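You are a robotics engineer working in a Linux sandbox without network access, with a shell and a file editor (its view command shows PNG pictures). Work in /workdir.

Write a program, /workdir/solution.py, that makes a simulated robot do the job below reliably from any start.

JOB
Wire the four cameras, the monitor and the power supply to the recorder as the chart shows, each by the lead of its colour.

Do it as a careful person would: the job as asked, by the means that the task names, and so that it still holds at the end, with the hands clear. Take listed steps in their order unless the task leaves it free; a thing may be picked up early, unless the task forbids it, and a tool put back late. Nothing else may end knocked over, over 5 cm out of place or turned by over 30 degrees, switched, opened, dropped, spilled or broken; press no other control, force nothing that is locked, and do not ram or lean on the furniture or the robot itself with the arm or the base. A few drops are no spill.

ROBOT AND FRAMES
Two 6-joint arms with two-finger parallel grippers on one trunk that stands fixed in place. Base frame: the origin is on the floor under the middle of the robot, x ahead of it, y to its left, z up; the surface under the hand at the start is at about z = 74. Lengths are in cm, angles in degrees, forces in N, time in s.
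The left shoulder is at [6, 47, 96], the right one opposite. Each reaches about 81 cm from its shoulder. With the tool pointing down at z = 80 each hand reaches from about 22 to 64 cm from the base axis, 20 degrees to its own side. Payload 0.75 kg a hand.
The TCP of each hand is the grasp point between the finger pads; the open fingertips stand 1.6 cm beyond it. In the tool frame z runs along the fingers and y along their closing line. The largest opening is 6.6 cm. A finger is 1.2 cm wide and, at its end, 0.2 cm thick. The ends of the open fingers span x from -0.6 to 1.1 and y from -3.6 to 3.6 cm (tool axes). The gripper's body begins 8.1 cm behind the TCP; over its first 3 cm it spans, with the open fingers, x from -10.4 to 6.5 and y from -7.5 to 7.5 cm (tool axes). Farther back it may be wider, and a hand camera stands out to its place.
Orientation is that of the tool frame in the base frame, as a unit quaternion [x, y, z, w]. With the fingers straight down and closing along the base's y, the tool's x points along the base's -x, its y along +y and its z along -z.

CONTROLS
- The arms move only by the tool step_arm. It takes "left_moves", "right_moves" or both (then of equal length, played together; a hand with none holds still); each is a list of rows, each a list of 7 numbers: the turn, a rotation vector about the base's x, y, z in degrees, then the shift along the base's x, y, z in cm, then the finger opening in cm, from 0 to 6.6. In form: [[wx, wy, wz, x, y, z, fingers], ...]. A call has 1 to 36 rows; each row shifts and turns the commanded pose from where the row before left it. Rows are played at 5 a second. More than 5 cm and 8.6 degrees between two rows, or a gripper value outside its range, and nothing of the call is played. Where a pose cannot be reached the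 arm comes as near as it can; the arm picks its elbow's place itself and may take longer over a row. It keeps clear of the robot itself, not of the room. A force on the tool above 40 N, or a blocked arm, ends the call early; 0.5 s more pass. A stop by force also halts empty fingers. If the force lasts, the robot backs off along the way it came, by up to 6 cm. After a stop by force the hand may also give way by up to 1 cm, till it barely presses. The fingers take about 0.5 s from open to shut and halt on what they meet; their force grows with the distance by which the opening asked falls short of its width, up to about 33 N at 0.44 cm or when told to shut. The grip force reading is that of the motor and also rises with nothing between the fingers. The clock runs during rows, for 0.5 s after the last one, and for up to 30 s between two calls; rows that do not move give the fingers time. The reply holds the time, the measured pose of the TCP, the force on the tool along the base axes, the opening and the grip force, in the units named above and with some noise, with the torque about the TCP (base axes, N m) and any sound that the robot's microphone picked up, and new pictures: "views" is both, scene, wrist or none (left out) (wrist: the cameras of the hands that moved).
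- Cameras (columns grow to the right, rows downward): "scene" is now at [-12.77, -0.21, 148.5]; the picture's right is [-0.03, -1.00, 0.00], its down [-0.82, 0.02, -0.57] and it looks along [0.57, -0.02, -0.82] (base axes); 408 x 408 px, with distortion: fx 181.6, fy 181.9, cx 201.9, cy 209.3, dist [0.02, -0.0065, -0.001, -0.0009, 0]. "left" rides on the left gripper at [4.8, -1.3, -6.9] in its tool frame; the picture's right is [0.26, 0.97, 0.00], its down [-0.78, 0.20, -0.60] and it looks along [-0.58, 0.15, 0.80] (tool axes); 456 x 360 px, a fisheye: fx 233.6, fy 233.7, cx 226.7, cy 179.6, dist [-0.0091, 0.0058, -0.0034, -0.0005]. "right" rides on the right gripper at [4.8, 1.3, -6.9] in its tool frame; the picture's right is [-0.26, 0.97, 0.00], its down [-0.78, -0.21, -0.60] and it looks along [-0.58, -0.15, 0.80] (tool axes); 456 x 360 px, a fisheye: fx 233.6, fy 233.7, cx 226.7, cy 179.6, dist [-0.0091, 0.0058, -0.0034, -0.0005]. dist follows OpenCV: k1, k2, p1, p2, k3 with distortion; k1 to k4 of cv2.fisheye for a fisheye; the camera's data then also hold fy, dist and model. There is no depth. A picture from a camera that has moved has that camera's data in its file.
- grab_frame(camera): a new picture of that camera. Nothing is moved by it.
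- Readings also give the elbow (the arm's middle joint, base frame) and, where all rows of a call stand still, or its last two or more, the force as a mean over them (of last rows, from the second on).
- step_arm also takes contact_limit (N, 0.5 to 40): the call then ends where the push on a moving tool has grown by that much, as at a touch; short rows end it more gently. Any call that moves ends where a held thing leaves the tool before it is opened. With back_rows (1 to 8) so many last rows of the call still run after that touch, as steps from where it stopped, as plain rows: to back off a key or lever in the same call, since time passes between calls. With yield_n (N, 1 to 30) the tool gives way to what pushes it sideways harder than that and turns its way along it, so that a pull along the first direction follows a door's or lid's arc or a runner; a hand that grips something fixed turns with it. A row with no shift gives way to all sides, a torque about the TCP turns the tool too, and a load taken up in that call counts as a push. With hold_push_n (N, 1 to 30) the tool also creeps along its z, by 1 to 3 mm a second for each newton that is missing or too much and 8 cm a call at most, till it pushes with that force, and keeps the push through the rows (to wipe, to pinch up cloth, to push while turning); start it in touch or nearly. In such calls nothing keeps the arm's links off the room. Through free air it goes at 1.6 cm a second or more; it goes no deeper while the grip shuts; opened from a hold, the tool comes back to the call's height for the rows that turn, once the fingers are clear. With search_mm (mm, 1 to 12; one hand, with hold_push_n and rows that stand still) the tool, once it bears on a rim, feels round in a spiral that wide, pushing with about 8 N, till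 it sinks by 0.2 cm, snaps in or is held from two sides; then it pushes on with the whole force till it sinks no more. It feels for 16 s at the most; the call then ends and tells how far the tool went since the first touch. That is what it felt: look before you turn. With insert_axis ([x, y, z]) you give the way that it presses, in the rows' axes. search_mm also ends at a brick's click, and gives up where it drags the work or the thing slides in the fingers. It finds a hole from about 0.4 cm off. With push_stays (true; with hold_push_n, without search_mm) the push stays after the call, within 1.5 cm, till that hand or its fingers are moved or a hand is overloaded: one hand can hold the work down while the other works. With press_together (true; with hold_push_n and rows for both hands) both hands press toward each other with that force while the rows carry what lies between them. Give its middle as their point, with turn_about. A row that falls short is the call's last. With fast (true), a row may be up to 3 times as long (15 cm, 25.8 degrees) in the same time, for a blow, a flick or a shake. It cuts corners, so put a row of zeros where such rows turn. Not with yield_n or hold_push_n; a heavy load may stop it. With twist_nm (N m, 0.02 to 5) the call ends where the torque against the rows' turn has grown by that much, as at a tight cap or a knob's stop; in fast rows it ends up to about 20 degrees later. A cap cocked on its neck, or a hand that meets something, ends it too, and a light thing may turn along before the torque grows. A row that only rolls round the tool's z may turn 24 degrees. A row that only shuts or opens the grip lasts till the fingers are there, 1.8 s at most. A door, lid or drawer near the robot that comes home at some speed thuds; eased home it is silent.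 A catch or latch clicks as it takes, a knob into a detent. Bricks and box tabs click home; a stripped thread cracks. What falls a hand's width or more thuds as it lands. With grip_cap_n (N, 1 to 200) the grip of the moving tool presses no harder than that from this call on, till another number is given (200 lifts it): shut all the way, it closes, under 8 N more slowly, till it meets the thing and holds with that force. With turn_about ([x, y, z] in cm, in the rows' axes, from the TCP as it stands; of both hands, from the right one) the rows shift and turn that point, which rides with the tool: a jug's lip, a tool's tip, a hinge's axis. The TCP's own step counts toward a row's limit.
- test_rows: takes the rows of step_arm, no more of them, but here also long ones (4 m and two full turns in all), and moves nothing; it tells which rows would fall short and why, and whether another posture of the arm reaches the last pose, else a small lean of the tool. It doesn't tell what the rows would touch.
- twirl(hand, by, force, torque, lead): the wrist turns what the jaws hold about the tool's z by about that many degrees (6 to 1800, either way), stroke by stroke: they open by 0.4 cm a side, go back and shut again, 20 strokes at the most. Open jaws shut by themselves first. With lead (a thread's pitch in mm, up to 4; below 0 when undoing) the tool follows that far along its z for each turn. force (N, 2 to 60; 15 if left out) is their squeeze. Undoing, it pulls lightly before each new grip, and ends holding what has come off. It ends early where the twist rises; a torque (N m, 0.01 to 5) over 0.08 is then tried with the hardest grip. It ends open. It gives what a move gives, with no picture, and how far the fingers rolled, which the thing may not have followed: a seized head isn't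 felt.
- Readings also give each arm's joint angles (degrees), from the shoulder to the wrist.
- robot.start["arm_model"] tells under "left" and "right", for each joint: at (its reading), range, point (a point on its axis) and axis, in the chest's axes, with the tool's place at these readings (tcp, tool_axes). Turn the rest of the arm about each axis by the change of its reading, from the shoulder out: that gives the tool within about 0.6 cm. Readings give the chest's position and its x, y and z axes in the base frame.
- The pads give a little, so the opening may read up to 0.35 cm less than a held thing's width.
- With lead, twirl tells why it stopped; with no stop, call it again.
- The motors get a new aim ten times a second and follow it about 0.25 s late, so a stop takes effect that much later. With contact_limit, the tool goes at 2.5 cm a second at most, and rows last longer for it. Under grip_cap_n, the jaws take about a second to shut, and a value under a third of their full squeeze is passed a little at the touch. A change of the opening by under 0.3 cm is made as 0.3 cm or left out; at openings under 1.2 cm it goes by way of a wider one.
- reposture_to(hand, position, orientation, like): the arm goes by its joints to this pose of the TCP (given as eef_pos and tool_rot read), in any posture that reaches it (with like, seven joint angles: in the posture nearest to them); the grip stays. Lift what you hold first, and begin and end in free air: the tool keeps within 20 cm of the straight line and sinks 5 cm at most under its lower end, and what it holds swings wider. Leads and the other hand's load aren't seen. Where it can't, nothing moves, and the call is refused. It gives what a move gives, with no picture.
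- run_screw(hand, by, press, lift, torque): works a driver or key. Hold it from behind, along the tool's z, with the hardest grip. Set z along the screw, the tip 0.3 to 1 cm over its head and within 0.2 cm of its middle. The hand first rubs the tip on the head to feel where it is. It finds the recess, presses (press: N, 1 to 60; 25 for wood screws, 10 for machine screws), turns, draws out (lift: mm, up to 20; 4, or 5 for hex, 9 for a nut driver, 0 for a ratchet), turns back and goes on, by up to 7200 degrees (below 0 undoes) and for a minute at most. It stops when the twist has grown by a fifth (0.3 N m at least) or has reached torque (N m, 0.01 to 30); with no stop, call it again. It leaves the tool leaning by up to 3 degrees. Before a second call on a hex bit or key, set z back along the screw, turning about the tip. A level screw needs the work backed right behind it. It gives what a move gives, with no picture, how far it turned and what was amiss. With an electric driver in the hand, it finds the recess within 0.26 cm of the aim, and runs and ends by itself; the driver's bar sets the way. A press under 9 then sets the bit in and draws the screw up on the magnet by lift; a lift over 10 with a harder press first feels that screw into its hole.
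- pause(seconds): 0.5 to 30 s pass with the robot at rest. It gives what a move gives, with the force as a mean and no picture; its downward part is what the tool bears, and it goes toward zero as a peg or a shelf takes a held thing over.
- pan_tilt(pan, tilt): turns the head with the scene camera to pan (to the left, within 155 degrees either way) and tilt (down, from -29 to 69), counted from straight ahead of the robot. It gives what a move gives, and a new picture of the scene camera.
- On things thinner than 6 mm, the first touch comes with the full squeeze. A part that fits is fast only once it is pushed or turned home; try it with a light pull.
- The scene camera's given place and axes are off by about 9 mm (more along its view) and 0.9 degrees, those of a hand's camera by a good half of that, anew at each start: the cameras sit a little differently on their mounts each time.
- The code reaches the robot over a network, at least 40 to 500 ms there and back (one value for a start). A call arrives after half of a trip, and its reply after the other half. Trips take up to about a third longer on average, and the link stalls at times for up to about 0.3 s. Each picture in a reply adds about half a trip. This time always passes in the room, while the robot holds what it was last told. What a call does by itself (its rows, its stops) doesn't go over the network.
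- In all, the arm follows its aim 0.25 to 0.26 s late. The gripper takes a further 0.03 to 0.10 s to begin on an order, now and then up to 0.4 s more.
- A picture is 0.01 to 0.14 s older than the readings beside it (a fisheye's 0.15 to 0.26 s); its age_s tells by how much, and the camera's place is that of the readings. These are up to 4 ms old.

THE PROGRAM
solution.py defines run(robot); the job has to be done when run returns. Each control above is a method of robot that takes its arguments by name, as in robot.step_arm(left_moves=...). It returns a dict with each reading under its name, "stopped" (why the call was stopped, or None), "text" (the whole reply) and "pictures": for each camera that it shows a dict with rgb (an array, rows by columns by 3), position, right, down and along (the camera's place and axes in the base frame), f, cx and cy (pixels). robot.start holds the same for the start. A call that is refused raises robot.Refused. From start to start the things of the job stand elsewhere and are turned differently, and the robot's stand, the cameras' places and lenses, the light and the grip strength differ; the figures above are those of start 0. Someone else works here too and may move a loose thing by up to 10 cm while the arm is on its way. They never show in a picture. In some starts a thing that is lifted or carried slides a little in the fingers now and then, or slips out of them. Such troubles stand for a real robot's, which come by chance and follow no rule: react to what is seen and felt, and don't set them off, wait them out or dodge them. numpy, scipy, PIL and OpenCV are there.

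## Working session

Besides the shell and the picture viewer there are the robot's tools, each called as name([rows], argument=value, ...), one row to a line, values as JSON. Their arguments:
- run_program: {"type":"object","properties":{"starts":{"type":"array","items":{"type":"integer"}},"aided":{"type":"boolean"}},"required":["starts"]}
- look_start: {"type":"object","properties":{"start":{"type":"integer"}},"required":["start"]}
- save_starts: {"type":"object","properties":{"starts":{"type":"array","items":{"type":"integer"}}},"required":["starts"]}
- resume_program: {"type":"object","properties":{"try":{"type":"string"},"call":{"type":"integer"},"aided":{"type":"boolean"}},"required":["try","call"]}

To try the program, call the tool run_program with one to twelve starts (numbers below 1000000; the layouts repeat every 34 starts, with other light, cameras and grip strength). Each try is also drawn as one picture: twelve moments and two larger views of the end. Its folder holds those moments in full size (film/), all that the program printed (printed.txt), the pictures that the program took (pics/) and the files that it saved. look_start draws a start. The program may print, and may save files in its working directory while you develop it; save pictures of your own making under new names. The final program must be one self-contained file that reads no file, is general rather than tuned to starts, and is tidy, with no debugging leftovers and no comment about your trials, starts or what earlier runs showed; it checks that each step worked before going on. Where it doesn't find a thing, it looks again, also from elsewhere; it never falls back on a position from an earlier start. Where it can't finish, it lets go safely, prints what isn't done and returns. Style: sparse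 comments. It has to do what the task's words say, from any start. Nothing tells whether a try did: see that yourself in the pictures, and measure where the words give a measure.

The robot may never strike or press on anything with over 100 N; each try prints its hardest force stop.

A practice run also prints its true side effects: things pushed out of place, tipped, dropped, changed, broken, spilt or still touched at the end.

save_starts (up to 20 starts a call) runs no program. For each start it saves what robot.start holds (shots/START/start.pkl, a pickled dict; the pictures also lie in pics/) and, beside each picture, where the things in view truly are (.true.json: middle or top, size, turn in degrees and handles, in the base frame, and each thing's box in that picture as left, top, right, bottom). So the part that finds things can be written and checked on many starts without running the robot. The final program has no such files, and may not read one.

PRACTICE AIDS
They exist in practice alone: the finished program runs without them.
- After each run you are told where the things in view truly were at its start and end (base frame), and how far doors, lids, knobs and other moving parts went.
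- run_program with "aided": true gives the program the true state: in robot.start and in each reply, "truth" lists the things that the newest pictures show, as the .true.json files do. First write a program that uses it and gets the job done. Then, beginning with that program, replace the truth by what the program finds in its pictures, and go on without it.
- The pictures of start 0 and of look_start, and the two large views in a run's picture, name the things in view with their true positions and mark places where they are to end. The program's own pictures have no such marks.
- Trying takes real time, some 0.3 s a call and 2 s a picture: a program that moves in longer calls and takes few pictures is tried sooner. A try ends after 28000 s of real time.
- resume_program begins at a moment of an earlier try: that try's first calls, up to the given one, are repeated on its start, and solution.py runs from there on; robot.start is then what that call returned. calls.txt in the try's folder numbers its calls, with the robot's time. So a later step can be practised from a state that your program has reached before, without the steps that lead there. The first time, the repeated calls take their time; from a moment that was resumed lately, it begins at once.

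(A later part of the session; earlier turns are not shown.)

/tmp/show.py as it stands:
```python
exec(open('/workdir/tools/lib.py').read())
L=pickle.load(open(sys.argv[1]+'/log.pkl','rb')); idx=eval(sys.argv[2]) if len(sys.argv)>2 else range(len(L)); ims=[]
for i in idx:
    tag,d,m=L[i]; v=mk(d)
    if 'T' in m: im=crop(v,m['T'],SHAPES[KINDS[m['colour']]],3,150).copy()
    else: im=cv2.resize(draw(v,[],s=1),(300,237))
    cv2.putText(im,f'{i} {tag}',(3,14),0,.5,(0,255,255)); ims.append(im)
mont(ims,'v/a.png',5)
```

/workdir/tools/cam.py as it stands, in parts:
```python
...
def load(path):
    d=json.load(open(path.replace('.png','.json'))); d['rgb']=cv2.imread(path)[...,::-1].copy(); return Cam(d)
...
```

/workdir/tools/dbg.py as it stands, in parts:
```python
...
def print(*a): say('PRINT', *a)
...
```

```bash
cd /workdir && cat src/6_plan.py tools/dbg.py tools/tr.sh tools/ck.sh tools/show.py
```

```text
# ---------------------------------------------------------------- planning grasps

DEVICES = [((0, -36, -1), (40, 36, DEVICE_TOP)), ((8.5, -27.5, 0), (40, -13, 12.7)), ((8.5, 13, 0), (40, 27.5, 12.7))]
PITCHES = (12, 20, 28, 35)
LEANS = (0, 6, -6, 12, -12, 19, -19, 26, -26, 33, -33)
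CORD_LENGTH, CORD_WIDTH, NECK = 40, .55, -2.6


def port_pose(port, back=0.):
    """Pose of a plug whose tip is that far before the port."""
    kind, y = PORTS[port]
    return pose((-SHAPES[kind].reach - back, y, PORT_Z))


def home_pose(port):
    return port_pose(port, -SHAPES[PORTS[port][0]].tip[0])


def clearance(T, opening, seated):
    """Least distance of a hand at T from the devices and the seated plugs, and of its body from the leads on the table."""
    body = mapped(T, BODY)
    P = np.vstack([mapped(T, finger_points(opening)), body])
    blocks = DEVICES + [((-4, PORTS[p][1] - .9, 0), (0, PORTS[p][1] + .9, PORT_Z + .6)) for p in seated]
    return min(body[:, 2].min() - 1.8, *(np.maximum(low - P, P - high).max(1).min() for low, high in blocks))


def levelled(T):
    """A loose plug's pose without its roll, and flat on the table unless it plainly lies on something."""
    yaw, rise, _ = angles(T)
    if T[2, 3] < .85 and abs(rise) < 8:
        return facing((*T[:2, 3], min(T[2, 3], .57) if T[2, 3] < .35 else .57), yaw)
    return facing((*T[:2, 3], max(T[2, 3], .57)), yaw, rise)


def rolled(T, colour):
    """How far a plug is rolled from lying flat; a small roll counts as none."""
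    roll = wrap(angles(T)[2], 90 if KINDS[colour] == 'power' else 180)
    return roll if abs(roll) > 9 else 0


class Grasp:
    """A way to take a thing that lies at G: lean tips the hand sideways, flip turns it about, slide moves it to the tip."""

    def __init__(self, arm, pitch, lean=0, flip=0, slide=0., width=1.3, gape=1.3):
        self.arm, self.pitch, self.lean, self.flip, self.slide = arm, pitch, lean, flip, slide
        self.width, self.opening = width, width + gape
        self.kind = (arm.name, pitch, flip)

    def tool(self, G, lean=None):
        lean = self.lean if lean is None else lean
        T = levelled(G) @ facing((self.slide, 0, 0), roll=lean) @ hand_pose((0, 0, 0), self.flip, self.pitch) @ pose((-.4, 0, -1.53))
        tips = mapped(T, finger_points(self.width)[::24])
        return shifted(T, (0, 0, max(tips[:, 2].mean() - .6 - abs(lean) / 150, -.1) - tips[:, 2].min()))

    def effort(self, G, seated, lean=None):
        T = self.tool(G, lean)
        if clearance(T, self.opening, seated) < .35:
            return np.inf
        low = self.arm.strain(T, self.opening)
        return low if low == np.inf else max(low, self.arm.strain(shifted(T, (0, 0, 6)))) / 2


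def covered(clutter, G, xs, ys):
    """The share of a patch, given in the axes of G, that other leads cover."""
    x, y = np.meshgrid(np.linspace(*xs, 8), np.linspace(*ys, 5))
    return float(plan_values(clutter, mapped(levelled(G), np.stack([x, y, 0 * x], -1))).mean())


def hindrance(clutter, G, slide, width, gape):
    """The cost of other leads lying where the fingers come down."""
    xs, near, far = (slide - .8, slide + .7), width / 2 + .15, (width + gape) / 2 + .2
    return 6 * (covered(clutter, G, xs, (near, far)) + covered(clutter, G, xs, (-far, -near)) + covered(clutter, G, xs, (-near, near)))


def cheapest(options, seated, limit):
    """Of (cost, grasp, pose) options the cheapest grasp and its pose, the arm's effort counted in; None above the limit."""
    best = None
    for cost, grasp, G in sorted(options, key=lambda option: option[0]):
        if cost < limit:
            cost += grasp.effort(G, seated)
            if cost < limit:
                limit, best = cost, (grasp, G)
    return best


class Planner:
    """Chooses grasps and places from what is known of the table."""

    def __init__(self, arms, wiring):
        self.arms, self.wiring, self.seated, self.strains = arms, wiring, set(), {}
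        self.failed, self.failed_places = [], []
        self.plans = {colour: np.zeros(GRID.shape[:2], np.float32) for colour in wiring}

    def clutter(self, colour):
        return np.max([plan for c, plan in self.plans.items() if c != colour], 0) * (GRID[..., 0] < -.8)

    def anchors(self, colour):
        return [port_pose(port)[:3, 3] for port in self.wiring[colour] if port in self.seated]

    def takers(self, port):
        """The arms and pitches that work at the port, with their cost."""
        if port not in self.strains:
            strain = lambda arm, pitch: max(arm.strain(Grasp(arm, pitch).tool(port_pose(port, back))) for back in (-1, 5))
            self.strains[port] = [(strain(*kind), *kind) for kind in itertools.product(self.arms, PITCHES)]
        limit = max(2.3, min(s[0] for s in self.strains[port]) + .5)
        return [(2 * strain + abs(pitch - 22) / 16, arm, pitch) for strain, arm, pitch in self.strains[port] if strain < limit]

    def direct(self, colour, G, port, limit=9):
        """A grasp with which the plug at G can go straight to the port, or None."""
        width, clutter, roll = SHAPES[KINDS[colour]].boot[1], self.clutter(colour), rolled(G, colour)
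        leans = [lean for lean in LEANS if abs(lean - roll) <= 12 or abs(lean) == 33 and 0 < roll / lean - 1 < .7]
        options = []
        for gape, slide in itertools.product((1.3, .8), (0, -.35, .25)):
            extra = hindrance(clutter, G, slide, width, gape) + abs(slide) + .3 * (1.3 - gape)
            for (cost, arm, pitch), lean in itertools.product(self.takers(port), leans):
                grasp = Grasp(arm, pitch, lean, 0, slide, width, gape)
                if pitch > 15 or slide < 0:
                    options.append((cost + extra + abs(lean - roll) / 10 + 1.5 * self.failed.count(grasp.kind), grasp, G))
        return (cheapest(options, self.seated, limit) or (None,))[0]

    def cord_hold(self, colour, G, roll, seen):
        """A grasp on the lead behind the plug at G, and the pose that it refers to; None if there is none."""
        clutter, anchors = self.clutter(colour), self.anchors(colour)
        away = lambda C: norm(C[:2, 3] - G[:2, 3])
        points = [C for C in cord_points(self.plans[colour]) if away(C) > 4 * seen and all(norm(C[:3, 3] - a) > 10 for a in anchors)]
        holds = [(G, NECK, 0.)] * seen + [(pose((*C[:2, 3], .3), C[:3, :3]), 0, .5 + away(C) / 4) for C in sorted(points, key=away)[:12]]
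        options = []
        for (C, slide, cost), gape in itertools.product(holds, (1.5, .9)):
            cost += hindrance(clutter, C, slide, CORD_WIDTH, gape) * 1.5 + .6 * (1.5 - gape)
            cost += 2 * sum(norm(C[:2, 3] - place) < 1.5 for place in self.failed_places)
            wanted = np.clip(roll / 2, -33, 33) * (C is G)
            cost += abs(roll) / 20 * (C is not G)
            for arm, pitch, flip, lean in itertools.product(self.arms, (5, 20), (0, 180), LEANS):
                grasp = Grasp(arm, pitch, lean, flip, slide, CORD_WIDTH, gape)
                backwards = -np.cos(np.radians(angles(C)[0] + flip))
                options.append((cost + abs(lean - wanted) / 15 + pitch / 60 + flip / 360 * (C is G) + max(0, backwards)
                                + self.failed.count(grasp.kind), grasp, C))
        return cheapest(options, self.seated, 20)

    def free_spots(self, colour, G, port, least, turning=True):
        """Clear places, at least that far from G, from which a plug can go straight to the port; best first."""
        clutter, yaw = self.clutter(colour), angles(G)[0]
        yaws = {np.clip(yaw, -100, 100) * share for share in (1, .75)} if turning else {yaw}
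        spots = [facing((x, y, .57), a) for x in np.arange(-20, -6, 1.5) for y in range(-30, 31, 2) for a in yaws]
        spots = [S for S in spots if least <= norm(S[:2, 3] - G[:2, 3])
                 and all(norm(S[:3, 3] - a) < CORD_LENGTH for a in self.anchors(colour))]
        spots.sort(key=lambda S: norm(S[:2, 3] - G[:2, 3]) + abs(angles(S)[0] - yaw) / 6 + 80 * covered(clutter, S, (-3, 2.8), (-1.6, 1.6)))
        takers = [Grasp(arm, pitch) for _, arm, pitch in self.takers(port)]
        for S in spots:
            flat = facing(S[:3, 3], np.clip(angles(S)[0], -100, 100))
            if any(clearance(g.tool(flat), 3, self.seated) > 1.5 and g.arm.strain(g.tool(flat)) < 1 for g in takers):
                yield S


import pickle, time, traceback, zlib
np.set_printoptions(precision=2, suppress=True, linewidth=190)
LOG = []; CALLS = []; TXT = []; SPY = None
def say(*a): TXT.append('%3d %4.0f ' % (SPY.n, SPY.t) + ' '.join(str(x) for x in a))
class Spy:
    def __init__(s, robot): s.r = robot; s.start = robot.start; s.Refused = robot.Refused; s.n = 0; s.t = 0; s.last = robot.start; s.truth = robot.start.get('truth'); CALLS.append(('start', {}, robot.start))
    def __getattr__(s, name):
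        def call(**kw):
            rep = getattr(s.r, name)(**kw); s.n += 1; s.last = rep; s.t = rep.get('t', s.t)
            CALLS.append((name, kw, {k: v for k, v in rep.items() if k != 'pictures'}))
            t = [l for l in rep['text'].split('\n') if l.startswith(('heard', 'the right tool', 'the left tool'))]
            if rep.get('stopped') or t: say('   .', ' | '.join(t), (rep.get('stopped') or '')[:110])
            if rep.get('truth'): s.truth = rep['truth']
            return rep
        return call
def f6(T): return np.r_[T[:3, 3], angles(T)]
def fmt(x):
    if isinstance(x, np.ndarray) and x.shape == (4, 4): return '[%.2f %.2f %.2f | %.0f %.0f %.0f]' % tuple(f6(x))
    if isinstance(x, Grasp): return '<%s p%d l%d f%d s%.1f o%.1f>' % (x.arm.name, x.pitch, x.lean, x.flip, x.slide, x.opening)
    if isinstance(x, set) or callable(x): return ''
    if isinstance(x, Held): return 'held %.2f' % x.width
    if isinstance(x, (tuple, list)): return '(' + ' '.join(map(fmt, x)) + ')'
    if isinstance(x, np.ndarray) and x.size > 8: return '..'
    if isinstance(x, float): return '%.2f' % x
    if isinstance(x, Arm): return x.name
    return str(x)
def trace(cls, name, after=None):
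    f = getattr(cls, name)
    def g(s, *a, **k):
        try: r = f(s, *a, **k)
        except Trouble as e:
            if not getattr(e, 'said', 0): say('!!', name, fmt(a), e); e.said = 1
            raise
        say(name, fmt(a), '->', after(s, r, *a) if after else fmt(r)); return r
    setattr(cls, name, g)
_look = Arm.look
def look(s, view=None):
    v = _look(s, view); d = {k: x for k, x in v.__dict__.items() if k != 'tints'}; d['rgb'] = d['rgb'].astype(np.uint8); d['clear'] = d['clear'].astype(np.uint8); d['table'] = s.table
    v.no = len(LOG); LOG.append(dict(view=d, n=SPY.n, hand=s.name, fits=[], q=s.q, read=s.read, width=s.width, mount=s.mount, truth=SPY.truth, bench=s.rig.calibration.parts('left')[0]))
    say('  view', v.no, s.name, fmt(s.tool @ DOWN), 'edges', v.edges, 'bias', s.bias); return v
Arm.look = look
_best = best_sighting
def note_fit(view, colour, guess, sd, s, more=''):
    LOG[view.no]['fits'].append((colour, guess, sd, s.T, s.score))
    tr = ''
    c = [t for t in (SPY.truth or []) if colour in t['name'] and 'plug' in t['name']]
    if c:
        B = inv(LOG[-1]['bench']); t = min(c, key=lambda t: norm(mapped(B, t['centre']) - s.T[:3, 3])); tr = 'true %s %d %d' % (mapped(B, t['centre']).round(1), wrap(t['yaw'] + 90), t['tilt'] - 90)
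    say('    fit v%d' % view.no, colour, fmt(s.T), 'score %.2f (m %.2f f %.2f s %.2f sh %.2f sur %.0f)' % (s.score, s.match, s.filled, s.spilt, s.shown, s.surprise), more, tr)
def best_sighting(view, colour, guesses, sd):
    s = _best(view, colour, guesses, sd); note_fit(view, colour, guesses[0], sd, s); return s
for _n in ('find', 'pick', 'lay', 'plug_in', 'shift', 'inspect'): trace(Job, _n)
trace(Job, 'take', lambda s, r, g, *a: '%s width %.2f tool %s' % (fmt(r), g.arm.width, fmt(g.arm.tool @ inv(g.tool(r)) @ levelled(r))))
for _n in ('direct', 'cord_hold'): trace(Planner, _n)
trace(Held, 'fit_for', lambda s, r, *a: '%s tip %s rel %s' % (r, mapped(inv(s.H), (.4, 0, 1.53)), angles(inv(s.H) @ DOWN).round()))
TIME_LIMIT = 1250
trace(Job, 'survey', lambda s, r, *a: '')
_gs = gripped_sighting
def gripped_sighting(view, colour, P):
    s, shows = _gs(view, colour, P); note_fit(view, colour, P, 'held', s, 'shows %.1f' % shows); return s, shows
WAY = []; _steer = Held.steer
def steer(s, route):
    try: _steer(s, route)
    finally: y = min((p[1] for p in PORTS.values()), key=lambda y: abs(y - s.tip[1])); WAY.append('%.2f %.2f %.2f' % tuple(s.tip - (0, y, PORT_Z)) + (' <%.0f %.0f %.0f>' % tuple(angles(s.pose)) if abs(angles(s.pose)).max() > 1.5 else '') + ('!' if SPY.last['stopped'] else ''))
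Held.steer = steer
def way(s, r, *a):
    t = '%s %s' % (r, ' | '.join(WAY)); WAY.clear(); return t
for _n in ('enter', 'push_home'): trace(Held, _n, way)
CKS = []; _advance = Job.advance
def advance(s, colour, port, misses):
    c = s.rig.calibration
    CKS.append((SPY.n, zlib.compress(pickle.dumps(dict(cal=(c.first_guess, c.state, c.cov), arms=[{k: v for k, v in a.__dict__.items() if k != 'rig'} for a in s.rig.arms], time=s.rig.time,
        plans={k: (v * 255).astype(np.uint8) for k, v in s.plans.items()}, seated=s.seated, doubtful=s.doubtful, expected=s.expected, order=s.order, active=s.active.name, colour=colour, port=port,
        S0={k: CALLS[0][2][k] for k in ('arm_model', 'chest position', 'chest axes')})))))
    say('== advance', colour, port, misses); return _advance(s, colour, port, misses)
Job.advance = advance
_print = print
def print(*a): say('PRINT', *a)
_job = Job.__init__
def jobinit(s, *a, **k):
    global JOB; JOB = s; _job(s, *a, **k)
Job.__init__ = jobinit
_run = run
def run(robot):
    global SPY; SPY = Spy(robot); t0 = time.process_time()
    try: _run(SPY)
    except Exception: say(traceback.format_exc()); _print(traceback.format_exc()[-400:])
    finally:
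        _print('seated', len(JOB.seated), 'missing', sorted(set(PORTS) - set(JOB.seated)), 'troubles', sum('!!' in l for l in TXT), 'shifts', sum(' shift (' in l for l in TXT), 'cpu %.0f' % (time.process_time() - t0))
        pickle.dump(CKS, open('cks.pkl', 'wb')); pickle.dump(LOG, open('log.pkl', 'wb')); pickle.dump(CALLS, open('calls.pkl', 'wb')); open('trace.txt', 'w').write('\n'.join(TXT) + '\n')
#!/bin/sh
# compact trace: tr.sh RUN [from call] [to call] [width]
awk -v a=${2:-0} -v b=${3:-9999} '$1+0>=a && $1+0<=b && $1+0>0' runs/$1/trace.txt | grep -v -E 'PRINT|  view |went since' | sed -E 's/ -?0 -?0\]/]/g; s/ 0\.57 \|/|/g; s/the commanded pose is now.*//; s/ q \[.*//; s/stopped in row//; s/the force on the tool/F/; s/ +/ /g; s/score //; s/ sh 1.00//; s/\(\w+ \[[^]]*\] ([^)]*)\) ->/(\1) ->/' | cut -c1-${4:-160}
#!/bin/sh
# ck.sh RUN CALL [ports to do, python tuple] : debug build that goes on from the last checkpoint at or before CALL (prints the call to resume at)
cd /workdir; python3 - "$@" > /tmp/ck.py <<'P'
import pickle,sys,base64
n,z=[c for c in pickle.load(open('/workdir/runs/%s/cks.pkl'%sys.argv[1],'rb')) if c[0]<=int(sys.argv[2])][-1]
print('''
import base64
CK = pickle.loads(zlib.decompress(base64.b64decode(%r))); ONLY = %s
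def rig_init(s, robot):
    CALLS[0] = ('start', {}, dict(CALLS[0][2], **CK['S0'])); SPY.n = %d
    s.robot, s.time, s.snaps = robot, CK['time'], 0
    c = s.calibration = Calibration(CK['S0'], CK['cal'][0]); c.state, c.cov = CK['cal'][1:]; s.arms = []
    for d in CK['arms']: a = Arm.__new__(Arm); a.__dict__.update(d); a.rig = s; s.arms.append(a)
Rig.__init__ = rig_init
def prepare(s):
    for k, v in CK['plans'].items(): s.plans[k][:] = v / 255
    s.seated |= CK['seated']; s.doubtful, s.expected = CK['doubtful'], CK['expected']; s.active = s.rig.arms[HANDS.index(CK['active'])]
    i = CK['order'].index(CK['colour']); s.order = CK['order'][i:] + CK['order'][:i]
    if s.wiring[CK['colour']][0] != CK['port']: s.wiring = dict(s.wiring); s.wiring[CK['colour']] = s.wiring[CK['colour']][::-1]
Job.prepare = prepare
TIME_LIMIT = CK['time'] + 700
if ONLY:
    def work(s):
        for port in ONLY: s.connect(next(c for c in s.wiring if port in s.wiring[c]), port)
    Job.work = work
# resume at call %d''' % (base64.b64encode(z),sys.argv[3] if len(sys.argv)>3 else None,n,n))
P
tail -1 /tmp/ck.py; ./build.sh /tmp/ck.py
# show.py RUN "view numbers" [scale: whole pictures]
exec(open('/workdir/tools/lib.py').read())
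ims=[]; full=len(sys.argv)>3
for run,idx in zip(sys.argv[1].split(','),sys.argv[2].split(';')):
  L=pickle.load(open('runs/'+run+'/log.pkl','rb'))
  for i in eval(idx):
    e=L[i]; v=mk(e['view'])
    if e['fits'] and not full:
        c,g,sd,T,sc=max(e['fits'],key=lambda f:f[4]); im=crop(v,T,SHAPES[KINDS[c]],3,150,gamma=.55)[::-1,::-1].copy()
    else: im=draw(v,[],s=float(sys.argv[3]) if full else .66,gamma=.8)[::-1,::-1].copy()
    cv2.putText(im,f'{run[9:]} v{i} n{e["n"]}',(3,14),0,.5,(0,255,255)); ims.append(im)
mont(ims,'v/a.png',max(1,int(1500//ims[0].shape[1])))
```

```bash
cd /workdir
tools/tr.sh 028_start13 0 9999 230 | grep -E 'enter|push_home|!!|== adv|heard|inspect' | cut -c1-260 | head -120
```

```text
 15 23 == advance yellow CAM C 0
 32 55 enter (CAM C) -> False -0.25 0.41 0.55 | -0.25 0.58 0.50 | -0.26 0.54 0.19 | -0.25 0.50 0.06 | -0.21 0.39 -0.20 | -0.24 0.53 -0.26
 38 65 enter (CAM C) -> True -2.62 0.38 -1.49 | -0.24 0.24 0.63 | -0.20 0.41 0.42 | 0.10 0.01 0.10
 42 70 . heard: snap 
 42 70 push_home () -> True 0.40 0.03 0.09 | 0.49 0.05 0.09 | 0.71 0.09 0.09 | 1.10 0.12 0.12
 45 74 == advance yellow CH 4 0
 63 112 enter (CH 4) -> True -0.04 -0.09 0.47 | -0.05 -0.48 0.47 | -0.03 -0.62 0.42 | -0.04 -0.50 0.04 | -0.03 -0.48 -0.10 | 0.41 -0.00 -0.16
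 69 120 . heard: snap 5 (left hand): F passed its limit at 40 N (the readings are from after the 
 69 120 push_home () -> True 0.41 -0.05 -0.16 | 0.63 -0.06 -0.17 | 0.70 0.02 -0.13! | 0.73 -0.13 -0.20 | 0.75 0.02 -0.16! | 1.32 -0.02 -0.02!
 71 123 == advance black supply 0
 85 149 == advance black supply 0
101 180 enter (supply) -> True -0.08 0.19 0.55 | -0.06 0.47 0.43 | -0.08 0.54 0.32 | -0.05 0.48 0.07 | 0.20 0.13 -0.03
104 184 . heard: snap 
104 184 push_home () -> True 0.37 0.11 -0.02 | 0.47 0.16 -0.01 | 0.83 0.17 0.01
107 188 == advance black 48 V 0
129 232 enter (48 V) -> True -0.28 0.31 0.58 | -0.30 0.38 0.51 | -0.30 0.32 0.36 | -0.12 0.13 0.04 | -0.09 0.12 0.01 | -0.08 0.11 -0.13
135 241 . heard: snap 
135 241 push_home () -> True -0.05 0.10 -0.09 | 0.14 0.11 -0.07 | 0.23 0.12 -0.09 | 0.25 0.09 -0.07! | 0.32 0.11 -0.07 | 0.71 0.12 0.04
138 244 == advance blue CAM D 0
156 278 enter (CAM D) -> False -0.11 0.03 0.71 | -0.13 0.51 0.29 | -0.12 0.55 0.16 | -0.12 0.55 0.02 | -0.12 0.52 -0.38 | -0.12 0.55 -0.42
165 296 enter (CAM D) -> False -2.60 0.27 -1.16 | -0.20 0.31 0.46 | -0.20 0.43 0.35 | -0.21 0.40 0.08 | -0.20 0.56 -0.09 | -0.21 0.63 -0.20 | -0.21 0.56 -0.38
171 306 enter (CAM D) -> True -2.65 0.51 -1.51 | -0.19 0.10 0.60 | -0.05 0.06 0.17 | 0.46 0.00 0.17
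174 310 . heard: snap 
174 310 push_home () -> True 0.51 0.02 0.17 | 0.76 0.03 0.17 | 1.11 0.05 0.16
177 314 == advance blue CH 3 0
192 344 enter (CH 3) -> True -0.18 -0.37 0.45 | -0.19 -0.74 0.44 <-2 0 -1> | -0.17 -0.35 0.24 | 0.19 -0.06 0.06
195 348 . heard: snap 
195 348 push_home () -> True 0.51 -0.08 0.06 | 0.73 -0.14 0.07 | 1.04 -0.16 0.07
198 352 == advance white monitor 0
210 375 enter (monitor) -> True 0.31 -0.10 0.83
214 380 push_home () -> False 0.36 -0.11 0.79 | 0.33 -0.09 0.76! | 0.50 -0.08 0.74! | 1.19 -0.20 1.14 <0 2 -0>!
214 380 !! plug_in (held 1.89 monitor False) the white plug missed monitor
218 388 == advance white monitor 1
224 396 inspect (white monitor) -> None
238 419 enter (monitor) -> True 0.18 -0.15 0.55 | 0.36 -0.12 0.48
240 421 . heard: snap 
240 421 push_home () -> True 0.49 -0.13 0.41 | 0.93 -0.15 0.33
242 424 == advance white VIDEO 0
262 461 enter (VIDEO) -> False -0.06 -0.46 0.50 | -0.05 -0.66 0.38 | -0.06 -0.62 0.23 | -0.06 -0.78 0.05 | -0.04 -0.73 -0.18 | -0.05 -0.75 -0.38
271 479 enter (VIDEO) -> False -2.23 -0.84 -1.13 | -0.13 -0.29 0.55 | -0.14 -0.82 0.46 | -0.16 -0.76 0.35 | -0.14 -0.80 0.22 | -0.13 -0.77 -0.01 | -0.07 -0.13 -0.27
280 496 enter (VIDEO) -> False -2.50 0.04 -1.07 | -0.18 -0.30 0.46 | -0.20 -0.79 0.38 | -0.18 -0.85 0.28 | -0.15 -0.90 0.08 | -0.17 -0.99 -0.15 | -0.16 -0.83 -0.28
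289 514 enter (VIDEO) -> False -2.74 -0.81 -1.22 | -0.14 -0.33 0.51 | -0.17 -0.65 0.37 | -0.16 -0.69 0.28 | -0.14 -0.74 0.10 | -0.14 -0.74 -0.20 | -0.13 -0.78 -0.26
298 532 enter (VIDEO) -> False -2.64 -0.64 -1.28 | -0.15 -0.06 0.56 | -0.17 -0.75 0.40 | -0.14 -0.73 0.30 | -0.14 -0.76 0.00 | -0.13 -0.79 -0.25 | -0.10 -0.86 -0.35
300 535 !! plug_in (held 2.03 VIDEO False) the white plug does not go into VIDEO
306 545 == advance white VIDEO 1
323 581 enter (VIDEO) -> False -2.44 -0.57 -1.32 | -0.09 -0.18 0.52 | -0.04 -0.85 0.51 | -0.02 -0.79 0.27 | -0.04 -0.74 0.09 | -0.04 -1.02 -0.13 | -0.03 -0.82 -0.27
332 599 enter (VIDEO) -> False -2.51 -0.67 -1.37 | -0.13 -0.49 0.59 | -0.15 -0.81 0.34 | -0.12 -0.72 0.17 | -0.09 -0.74 0.04 | -0.09 -0.51 -0.20 | -0.07 -0.62 -0.38
341 616 enter (VIDEO) -> False -2.40 -0.46 -1.48 | -0.12 -0.32 0.59 | -0.13 -0.87 0.46 | -0.12 -0.81 0.37 | -0.10 -0.69 0.21 | -0.10 -0.83 -0.10 | -0.08 -0.66 -0.25
350 634 enter (VIDEO) -> False -2.52 -0.41 -0.95 | -0.11 -0.25 0.52 | -0.11 -0.95 0.46 | -0.10 -0.87 0.15 | -0.09 -0.96 -0.01 | -0.10 -0.88 -0.15 | -0.08 -0.66 -0.34
359 651 enter (VIDEO) -> False -2.45 -0.50 -1.44 | -0.11 -0.19 0.83 | -0.09 -0.82 0.31 | -0.08 -0.91 0.21 | -0.08 -0.97 0.00 | -0.10 -0.99 -0.16 | -0.06 -0.69 -0.43
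361 654 !! plug_in (held 2.03 VIDEO False) the white plug does not go into VIDEO
367 665 == advance white VIDEO 2
381 688 == advance white VIDEO 0
393 712 !! plug_in (held 1.99 VIDEO False) the white plug sits badly in the fingers
399 724 == advance white VIDEO 1
411 748 !! plug_in (held 1.94 VIDEO False) the white plug sits badly in the fingers
417 759 == advance white VIDEO 2
430 778 == advance white VIDEO 0
447 812 enter (VIDEO) -> False -2.46 -0.50 -1.31 | -0.14 -0.35 0.63 | -0.14 -0.69 0.40 | -0.12 -0.61 0.29 | -0.13 -0.81 -0.06 | -0.11 -0.63 -0.13 | -0.10 -0.54 -0.34
456 829 enter (VIDEO) -> False -2.45 -0.51 -1.18 | -0.13 -0.36 0.48 | -0.16 -0.91 0.39 | -0.14 -0.67 0.33 | -0.13 -0.73 -0.03 <-2 0 -1> | -0.12 -0.87 -0.11 | -0.10 -0.61 -0.32
465 847 enter (VIDEO) -> False -2.42 -0.50 -1.37 | -0.07 -0.16 0.64 | -0.07 -0.82 0.45 | -0.06 -0.75 0.29 | -0.05 -0.61 0.02 | -0.06 -0.62 -0.13 | -0.06 -0.79 -0.31
474 865 enter (VIDEO) -> False -2.54 -0.72 -1.31 | -0.06 -0.09 0.53 | -0.05 -0.71 0.41 | -0.06 -0.75 0.34 | -0.03 -0.46 0.15 | -0.05 -0.72 -0.16 | 0.05 -0.10 -0.33
483 883 enter (VIDEO) -> False -2.49 0.17 -1.29 | -0.12 -0.45 0.56 | -0.12 -0.93 0.44 | -0.09 -0.89 0.30 | -0.09 -0.74 0.04 | -0.10 -0.84 -0.23 | -0.05 -0.59 -0.37
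485 886 !! plug_in (held 2.01 VIDEO False) the white plug does not go into VIDEO
491 896 == advance white VIDEO 1
510 936 enter (VIDEO) -> True -2.38 -0.48 -1.47 | -0.10 -0.51 0.51 | -0.08 -0.65 0.27 | -0.05 -0.70 0.21 | -0.06 -0.77 0.08 <-2 1 -1> | -0.07 -0.61 -0.13 | 0.18 -0.05 -0.36
518 946 push_home () -> False 0.18 -0.04 -0.38 | 0.21 -0.09 -0.39 | 0.22 -0.00 -0.40! | 0.30 -0.02 -0.40! | 0.32 -0.01 -0.38! | 0.32 -0.03 -0.37! | 0.45 -0.02 -0.31! | 0.55 -0.03 -0.22!
520 949 == advance red CAM A 0
539 985 enter (CAM A) -> False -0.06 -0.18 0.50 | -0.06 -0.56 0.13 | -0.08 -0.67 -0.05 | -0.08 -0.62 -0.23 | -0.08 -0.59 -0.41 | -0.07 -0.60 -0.56
545 996 enter (CAM A) -> True -2.48 -0.52 -1.22 | -0.06 0.00 0.51 | 0.09 -0.06 0.11 | 0.56 0.00 0.14
547 998 . heard: snap 
547 998 push_home () -> True 0.75 -0.04 0.11 | 1.25 -0.06 0.10
549 1001 == advance red CH 2 0
568 1040 enter (CH 2) -> True -0.16 -0.34 0.61 | -0.16 -0.84 0.49 | -0.15 -0.74 0.28 | -0.15 -0.69 0.12 | 0.17 -0.04 -0.25
573 1046 . heard: snap 
573 1046 push_home () -> True 0.19 -0.07 -0.27 | 0.38 -0.10 -0.25 | 0.48 -0.02 -0.22! | 0.52 -0.02 -0.22! | 1.51 -0.17 0.10
576 1050 == advance green CAM B 0
590 1071 == advance green CAM B 0
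608 1107 enter (CAM B) -> False -0.07 -0.37 0.66 | -0.06 -0.79 0.35 | -0.07 -0.70 0.09 | -0.07 -0.78 -0.11 | -0.06 -0.77 -0.27 | -0.07 -0.81 -0.61
617 1124 enter (CAM B) -> False -2.25 -0.87 -1.45 | -0.21 -0.40 0.67 | -0.22 -0.73 0.40 | -0.22 -0.90 0.23 | -0.19 -0.87 -0.03 | -0.22 -0.90 -0.28 | -0.19 -0.82 -0.35
626 1142 enter (CAM B) -> False -2.33 -0.90 -0.88 | -0.22 -0.32 0.48 | -0.21 -0.60 0.40 | -0.20 -0.71 0.26 | -0.21 -0.72 0.05 | -0.23 -0.80 -0.16 | -0.17 -0.58 -0.33
635 1160 enter (CAM B) -> False -2.57 -0.44 -1.02 | -0.21 -0.25 0.47 | -0.19 -0.84 0.27 | -0.21 -0.73 0.14 | -0.21 -0.80 -0.20 | -0.19 -0.70 -0.33 | -0.20 -0.63 -0.43
644 1178 enter (CAM B) -> False -2.18 -0.31 -1.23 | -0.08 -0.18 0.73 | -0.07 -0.70 0.36 | -0.05 -0.59 0.08 | -0.07 -0.65 -0.08 | -0.09 -0.70 -0.16 | -0.08 -0.76 -0.36
646 1181 !! plug_in (held 1.29 CAM B False) the green plug does not go into CAM B
650 1189 == advance green CAM B 1
665 1220 enter (CAM B) -> True -2.62 -0.68 -1.02 | -0.11 -0.31| -0.11 -0.49 0.39 | -0.10 -0.61 0.12 | -0.09 -0.62 -0.13 | 0.27 0.01 -0.20
669 1225 . heard: snap 4 (left hand): F passed its limit at 40 N (the readings are from after the 
669 1225 push_home () -> True 0.51 -0.01 -0.16 | 0.53 -0.05 -0.18 | 0.95 -0.09 -0.05 | 1.23 0.01 -0.00!
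671 1228 == advance green CH 1 0
691 1271 enter (CH 1) -> False -0.08 -0.28 0.42 | -0.09 -0.61 0.42 | -0.09 -0.67 0.23 | -0.09 -0.80 0.09 | -0.10 -0.85 -0.07 | -0.10 -0.73 -0.22
699 1286 enter (CH 1) -> True -2.23 -0.54 -1.01 | -0.12 -0.49 0.61 | -0.11 -0.83 0.44 | -0.10 -0.78 0.30 | -0.12 -0.69 0.17 | 0.53 0.05 0.02
702 1290 . heard: snap 
702 1290 push_home () -> True 0.65 -0.02 0.03 | 0.90 -0.04 0.02 | 1.20 -0.06 0.01
707 1297 inspect (white monitor) -> [-1.50 32.44 3.60 | 1 2 -1]
709 1300 inspect (red CAM A) -> [-1.35 24.00 3.61 | 0 1 -0]
711 1302 inspect (green CAM B) -> [-1.36 16.60 3.57 | 1 0 1]
713 1305 inspect (green CH 1) -> [-1.34 5.43 3.62 | -0]
713 1305 inspect (red CH 2) -> [-1.38 1.86 3.61 | -1 1 0]
715 1307 inspect (blue CH 3) -> [-1.41 -1.75 3.61 | 1 1 0]
715 1307 inspect (yellow CH 4) -> [-1.38 -5.37 3.60 | 0 1 0]
717 1310 inspect (black 48 V) -> [-1.41 -9.33 3.60 | -1 1 1]
720 1318 inspect (yellow CAM C) -> [-1.43 -16.65 3.66 | 2 0 1]
722 1321 inspect (blue CAM D) -> [-1.34 -24.04 3.61 | 0]
724 1323 inspect (black supply) -> [-1.31 -32.48 3.66 | -0 2 2]
724 1323 inspect (black supply) -> [-1.32 -32.48 3.66 | 0 2 2]
726 1325 inspect (blue CAM D) -> [-1.35 -24.00 3.61 | 1 0 1]
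728 1328 inspect (yellow CAM C) -> [-1.44 -16.61 3.66 | 2 1 2]
730 1330 inspect (black 48 V) -> [-1.41 -9.38 3.62 | -0 1 1]
732 1332 inspect (yellow CH 4) -> [-1.47 -5.57 3.67 | 1 1 1]
735 1341 inspect (blue CH 3) -> [-1.43 -1.74 3.62 | -0 0 -1]
735 1341 inspect (red CH 2) -> [-1.46 1.85 3.67 | -1 0 -1]
737 1344 inspect (green CH 1) -> [-1.29 5.49 3.58 | 1 -0 1]
739 1346 inspect (green CAM B) -> [-1.35 16.61 3.60 | -0 1 1]
741 1349 inspect (red CAM A) -> [-1.34 24.02 3.59 | 0 1 0]
743 1352 inspect (white monitor) -> [-1.51 32.44 3.61 | 2 3 -1]
743 1352 inspect (white monitor) -> [-1.52 32.44 3.61 | 2 3 -1]
745 1354 inspect (red CAM A) -> [-1.34 24.01 3.61 | -0 1 -0]
747 1357 inspect (green CAM B) -> [-1.36 16.53 3.61 | 0]
749 1359 inspect (green CH 1) -> [-1.34 5.46 3.61 | 1]
749 1359 inspect (red CH 2) -> [-1.37 1.88 3.60 | -1]
```

View /workdir/runs/028_start13/film.png

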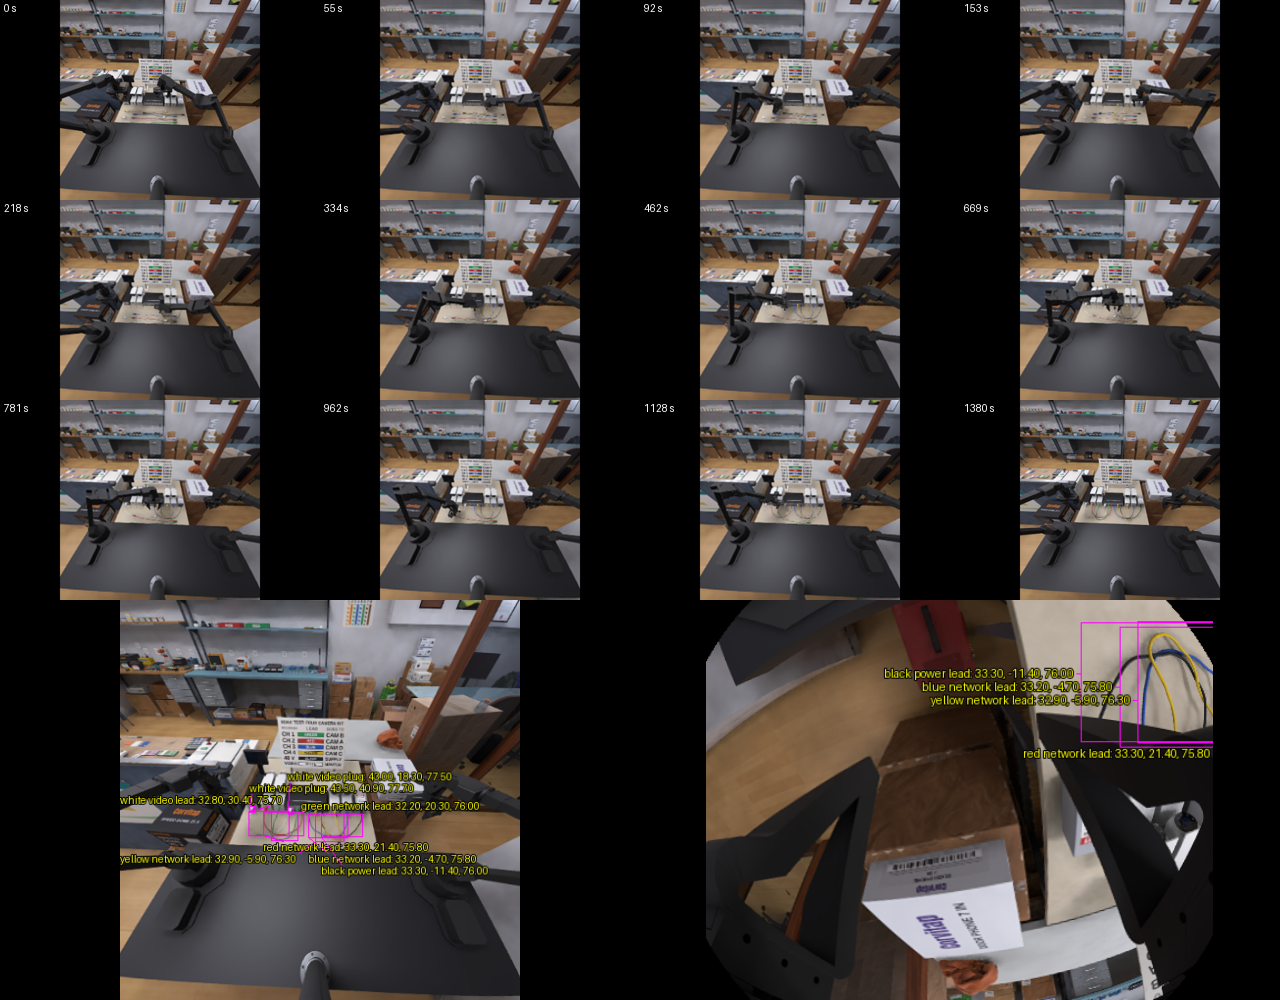

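```bash
cd /workdir && tools/tr.sh 028_start13 198 265 200; python3 - <<'E'
import pickle
C=pickle.load(open('runs/028_start13/calls.pkl','rb'))
print([(i,C[i][2].get('left_grip_width')) for i in range(246,302) if 'left_grip_width' in C[i][2]])
E
python3 tools/show.py 028_start13 '[i for i,e in enumerate(L) if 203<e["n"]<325 and e["fits"]][:20]'
```

```text
198 352 plug_in (held 1.28 CH 3 False) -> None
198 352 == advance white monitor 0
200 356 survey (-17.75 30.00) -> 
200 356 fit v36 white [-17.70 29.58 0.39 | 82 -2 -8] 0.93 (m 0.92 f 0.96 s 0.00 sur 1) true [-18.1 29.7 0.6] 81 0
200 356 find (white monitor) -> [-17.70 29.58 0.39 | 82 -2 -8]
200 356 direct (monitor 9) -> <left p12 l0 f0 s-0.3 o3.2>
202 360 fit v37 white [-17.57 29.52 0.56 | 81 -1 -3] 0.79 (m 0.76 f 1.00 s 0.17 sur 1) true [-18.1 29.7 0.6] 81 0
204 364 fit v38 white [-17.49 29.44 0.76 | 82 -5 1] 0.87 (m 0.91 f 1.00 s 0.16 sur 1) true [-18.1 29.7 0.6] 81 0
207 367 . 1 (left hand): F passed its limit at 44 N (the readings are from after the 
207 367 take (<left p12 l0 f0 s-0.3 o3.2> [-17.70 29.58 0.39 | 82 -2 -8] ) -> [-17.49 29.44 0.76 | 82 -5 1] width 1.89 tool [-17.76 29.63 0.65 | 82]
207 367 pick (<left p12 l0 f0 s-0.3 o3.2>) -> held 1.89
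209 372 fit v39 white [-4.35 32.42 4.44 | -0 11 0] 0.56 (m 0.52 f 0.85 s 0.24 sh 0.62 sur 2) shows 8.9 true [-5.1 32.9 4.3] 1 4
209 372 fit_for (monitor ) -> True tip [-0.38 0.05 -0.56] rel [ 0. 5. -0.]
210 375 enter (monitor) -> True 0.31 -0.10 0.83
212 377 . 4 (left hand): F passed its limit at 40 N (the readings are from after the 
213 379 . 3 (left hand): F passed its limit at 41 N (the readings are from after the 
214 380 . 4 (left hand): F passed its limit at 40 N (the readings are from after the 
214 380 push_home () -> False 0.36 -0.11 0.79 | 0.33 -0.09 0.76! | 0.50 -0.08 0.74! | 1.19 -0.20 1.14 <0 2 -0>!
214 380 !! plug_in (held 1.89 monitor False) the white plug missed monitor
218 388 lay (held 1.89 [-17.70 29.58 0.39 | 82 -2 -8] monitor) -> None
218 388 == advance white monitor 1
220 392 fit v40 white [-1.96 32.57 3.52 | -0 -2 -0] 0.22 (m 0.36 f 0.29 s 0.09 sur 10) true [-17.9 30.9 0.7] 51 -6
222 394 fit v41 white [-0.75 32.51 3.71 | 1 3 1] 0.22 (m 0.47 f 0.38 s 0.30 sur 12) true [-18. 30.9 0.7] 51 -6
224 396 fit v42 white [-1.67 32.51 3.56 | 1 1 0] 0.21 (m 0.26 f 0.30 s 0.11 sur 3) true [-18. 30.9 0.7] 51 -6
224 396 inspect (white monitor) -> None
226 398 survey (-17.00 30.00) -> 
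226 398 fit v43 white [-17.35 30.66 0.52 | 51 -4 4] 0.96 (m 0.95 f 0.99 s 0.00 sur 1) true [-18. 30.9 0.7] 51 -6
226 398 fit v43 white [-23.18 22.71 0.37 | 54 1 -80] 0.69 (m 0.47 f 1.00 s 0.03 sur 7) true [-18. 30.9 0.7] 51 -6
226 398 find (white monitor) -> [-17.35 30.66 0.52 | 51 -4 4]
226 398 direct (monitor 9) -> <left p12 l0 f0 s-0.3 o3.2>
229 404 fit v44 white [-17.26 30.67 0.85 | 52 -7 2] 0.94 (m 0.89 f 1.00 s 0.00 sur 2) true [-18. 30.9 0.7] 51 -6
231 406 fit v45 white [-17.23 30.66 0.87 | 52 -9 1] 0.95 (m 0.90 f 1.00 s 0.00 sur 0) true [-18. 30.9 0.7] 51 -6
234 410 take (<left p12 l0 f0 s-0.3 o3.2> [-17.35 30.66 0.52 | 51 -4 4] ) -> [-17.23 30.66 0.87 | 52 -9 1] width 1.89 tool [-17.28 30.71 0.75 | 53 -9 0]
234 410 pick (<left p12 l0 f0 s-0.3 o3.2>) -> held 1.89
236 414 fit v46 white [-4.32 32.44 4.61 | -1 7 0] 0.63 (m 0.52 f 0.77 s 0.00 sh 0.62 sur 2) shows 9.3 true [-5. 32.8 4.4] -1 3
236 414 fit_for (monitor ) -> True tip [-0.28 0.05 -0.69] rel [ 1. 4. -1.]
238 419 enter (monitor) -> True 0.18 -0.15 0.55 | 0.36 -0.12 0.48
240 421 . heard: snap 
240 421 push_home () -> True 0.49 -0.13 0.41 | 0.93 -0.15 0.33
241 422 . 1 (left hand): F passed its limit at 60 N (the readings are from after the 
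242 424 plug_in (held 1.89 monitor False) -> None
242 424 == advance white VIDEO 0
244 427 survey (-34.40 7.01) -> 
246 430 survey (10.40 -1.99) -> 
246 430 fit v48 white [-17.62 -2.18 0.64 | -86 0 -9] 0.94 (m 0.90 f 0.99 s 0.01 sur 1) true [-18.1 -1.9 0.7] -87 0
246 430 find (white VIDEO) -> [-17.62 -2.18 0.64 | -86 0 -9]
246 430 direct (VIDEO 9) -> <left p20 l-12 f0 s0.0 o3.2>
249 436 fit v49 white [-17.68 -2.04 0.74 | -86 0 -8] 0.96 (m 0.93 f 1.00 s 0.00 sur 0) true [-18.1 -1.9 0.7] -87 0
251 437 fit v50 white [-17.68 -1.92 0.79 | -87 -1 0] 0.94 (m 0.89 f 1.00 s 0.00 sur 1) true [-18.1 -1.9 0.7] -87 0
254 441 take (<left p20 l-12 f0 s0.0 o3.2> [-17.62 -2.18 0.64 | -86 0 -9] ) -> [-17.68 -1.92 0.79 | -87 -1 0] width 2.03 tool [-17.39 -1.89 0.69 | -87]
254 441 pick (<left p20 l-12 f0 s0.0 o3.2>) -> held 2.03
256 447 fit v51 white [-4.83 9.60 3.77 | -0 -1 3] 0.69 (m 0.71 f 0.96 s 0.27 sh 0.67 sur 2) shows 13.5 true [-5.4 9.9 3.8] 0 1
256 447 fit_for (VIDEO ) -> True tip [-0.1 0. -0.15] rel [ 0. 22. -3.]
262 461 enter (VIDEO) -> False -0.06 -0.46 0.50 | -0.05 -0.66 0.38 | -0.06 -0.62 0.23 | -0.06 -0.78 0.05 | -0.04 -0.73 -0.18 | -0.05 -0.75 -0.38
265 464 fit v52 white [-4.26 9.44 5.32 | 0 1 -0] 0.91 (m 0.86 f 0.96 s 0.00 sh 0.67 sur 1) shows 13.1 true [-4.7 9.7 5.4] 0 5
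265 464 fit_for (VIDEO ) -> True tip [-0.07 0.01 -0.15] rel [-0. 20. -3.]
[(247, 3.46), (248, 3.46), (250, 3.46), (252, 3.41), (253, 3.36), (254, 2.03), (255, 1.95), (257, 1.94), (258, 1.92), (259, 1.91), (260, 1.91), (261, 1.91), (262, 1.91), (263, 1.9), (264, 1.9), (266, 1.9), (267, 1.9), (268, 1.9), (269, 1.9), (270, 1.9), (271, 1.89), (272, 1.89), (273, 1.89), (275, 1.89), (276, 1.89), (277, 1.89), (278, 1.89), (279, 1.89), (280, 1.89), (281, 1.89), (282, 1.89), (284, 1.89), (285, 1.89), (286, 1.89), (287, 1.89), (288, 1.89), (289, 1.89), (290, 1.88), (291, 1.88), (293, 1.88), (294, 1.88), (295, 1.88), (296, 1.88), (297, 1.88), (298, 1.89), (299, 1.89), (300, 1.89), (301, 1.89)]
```

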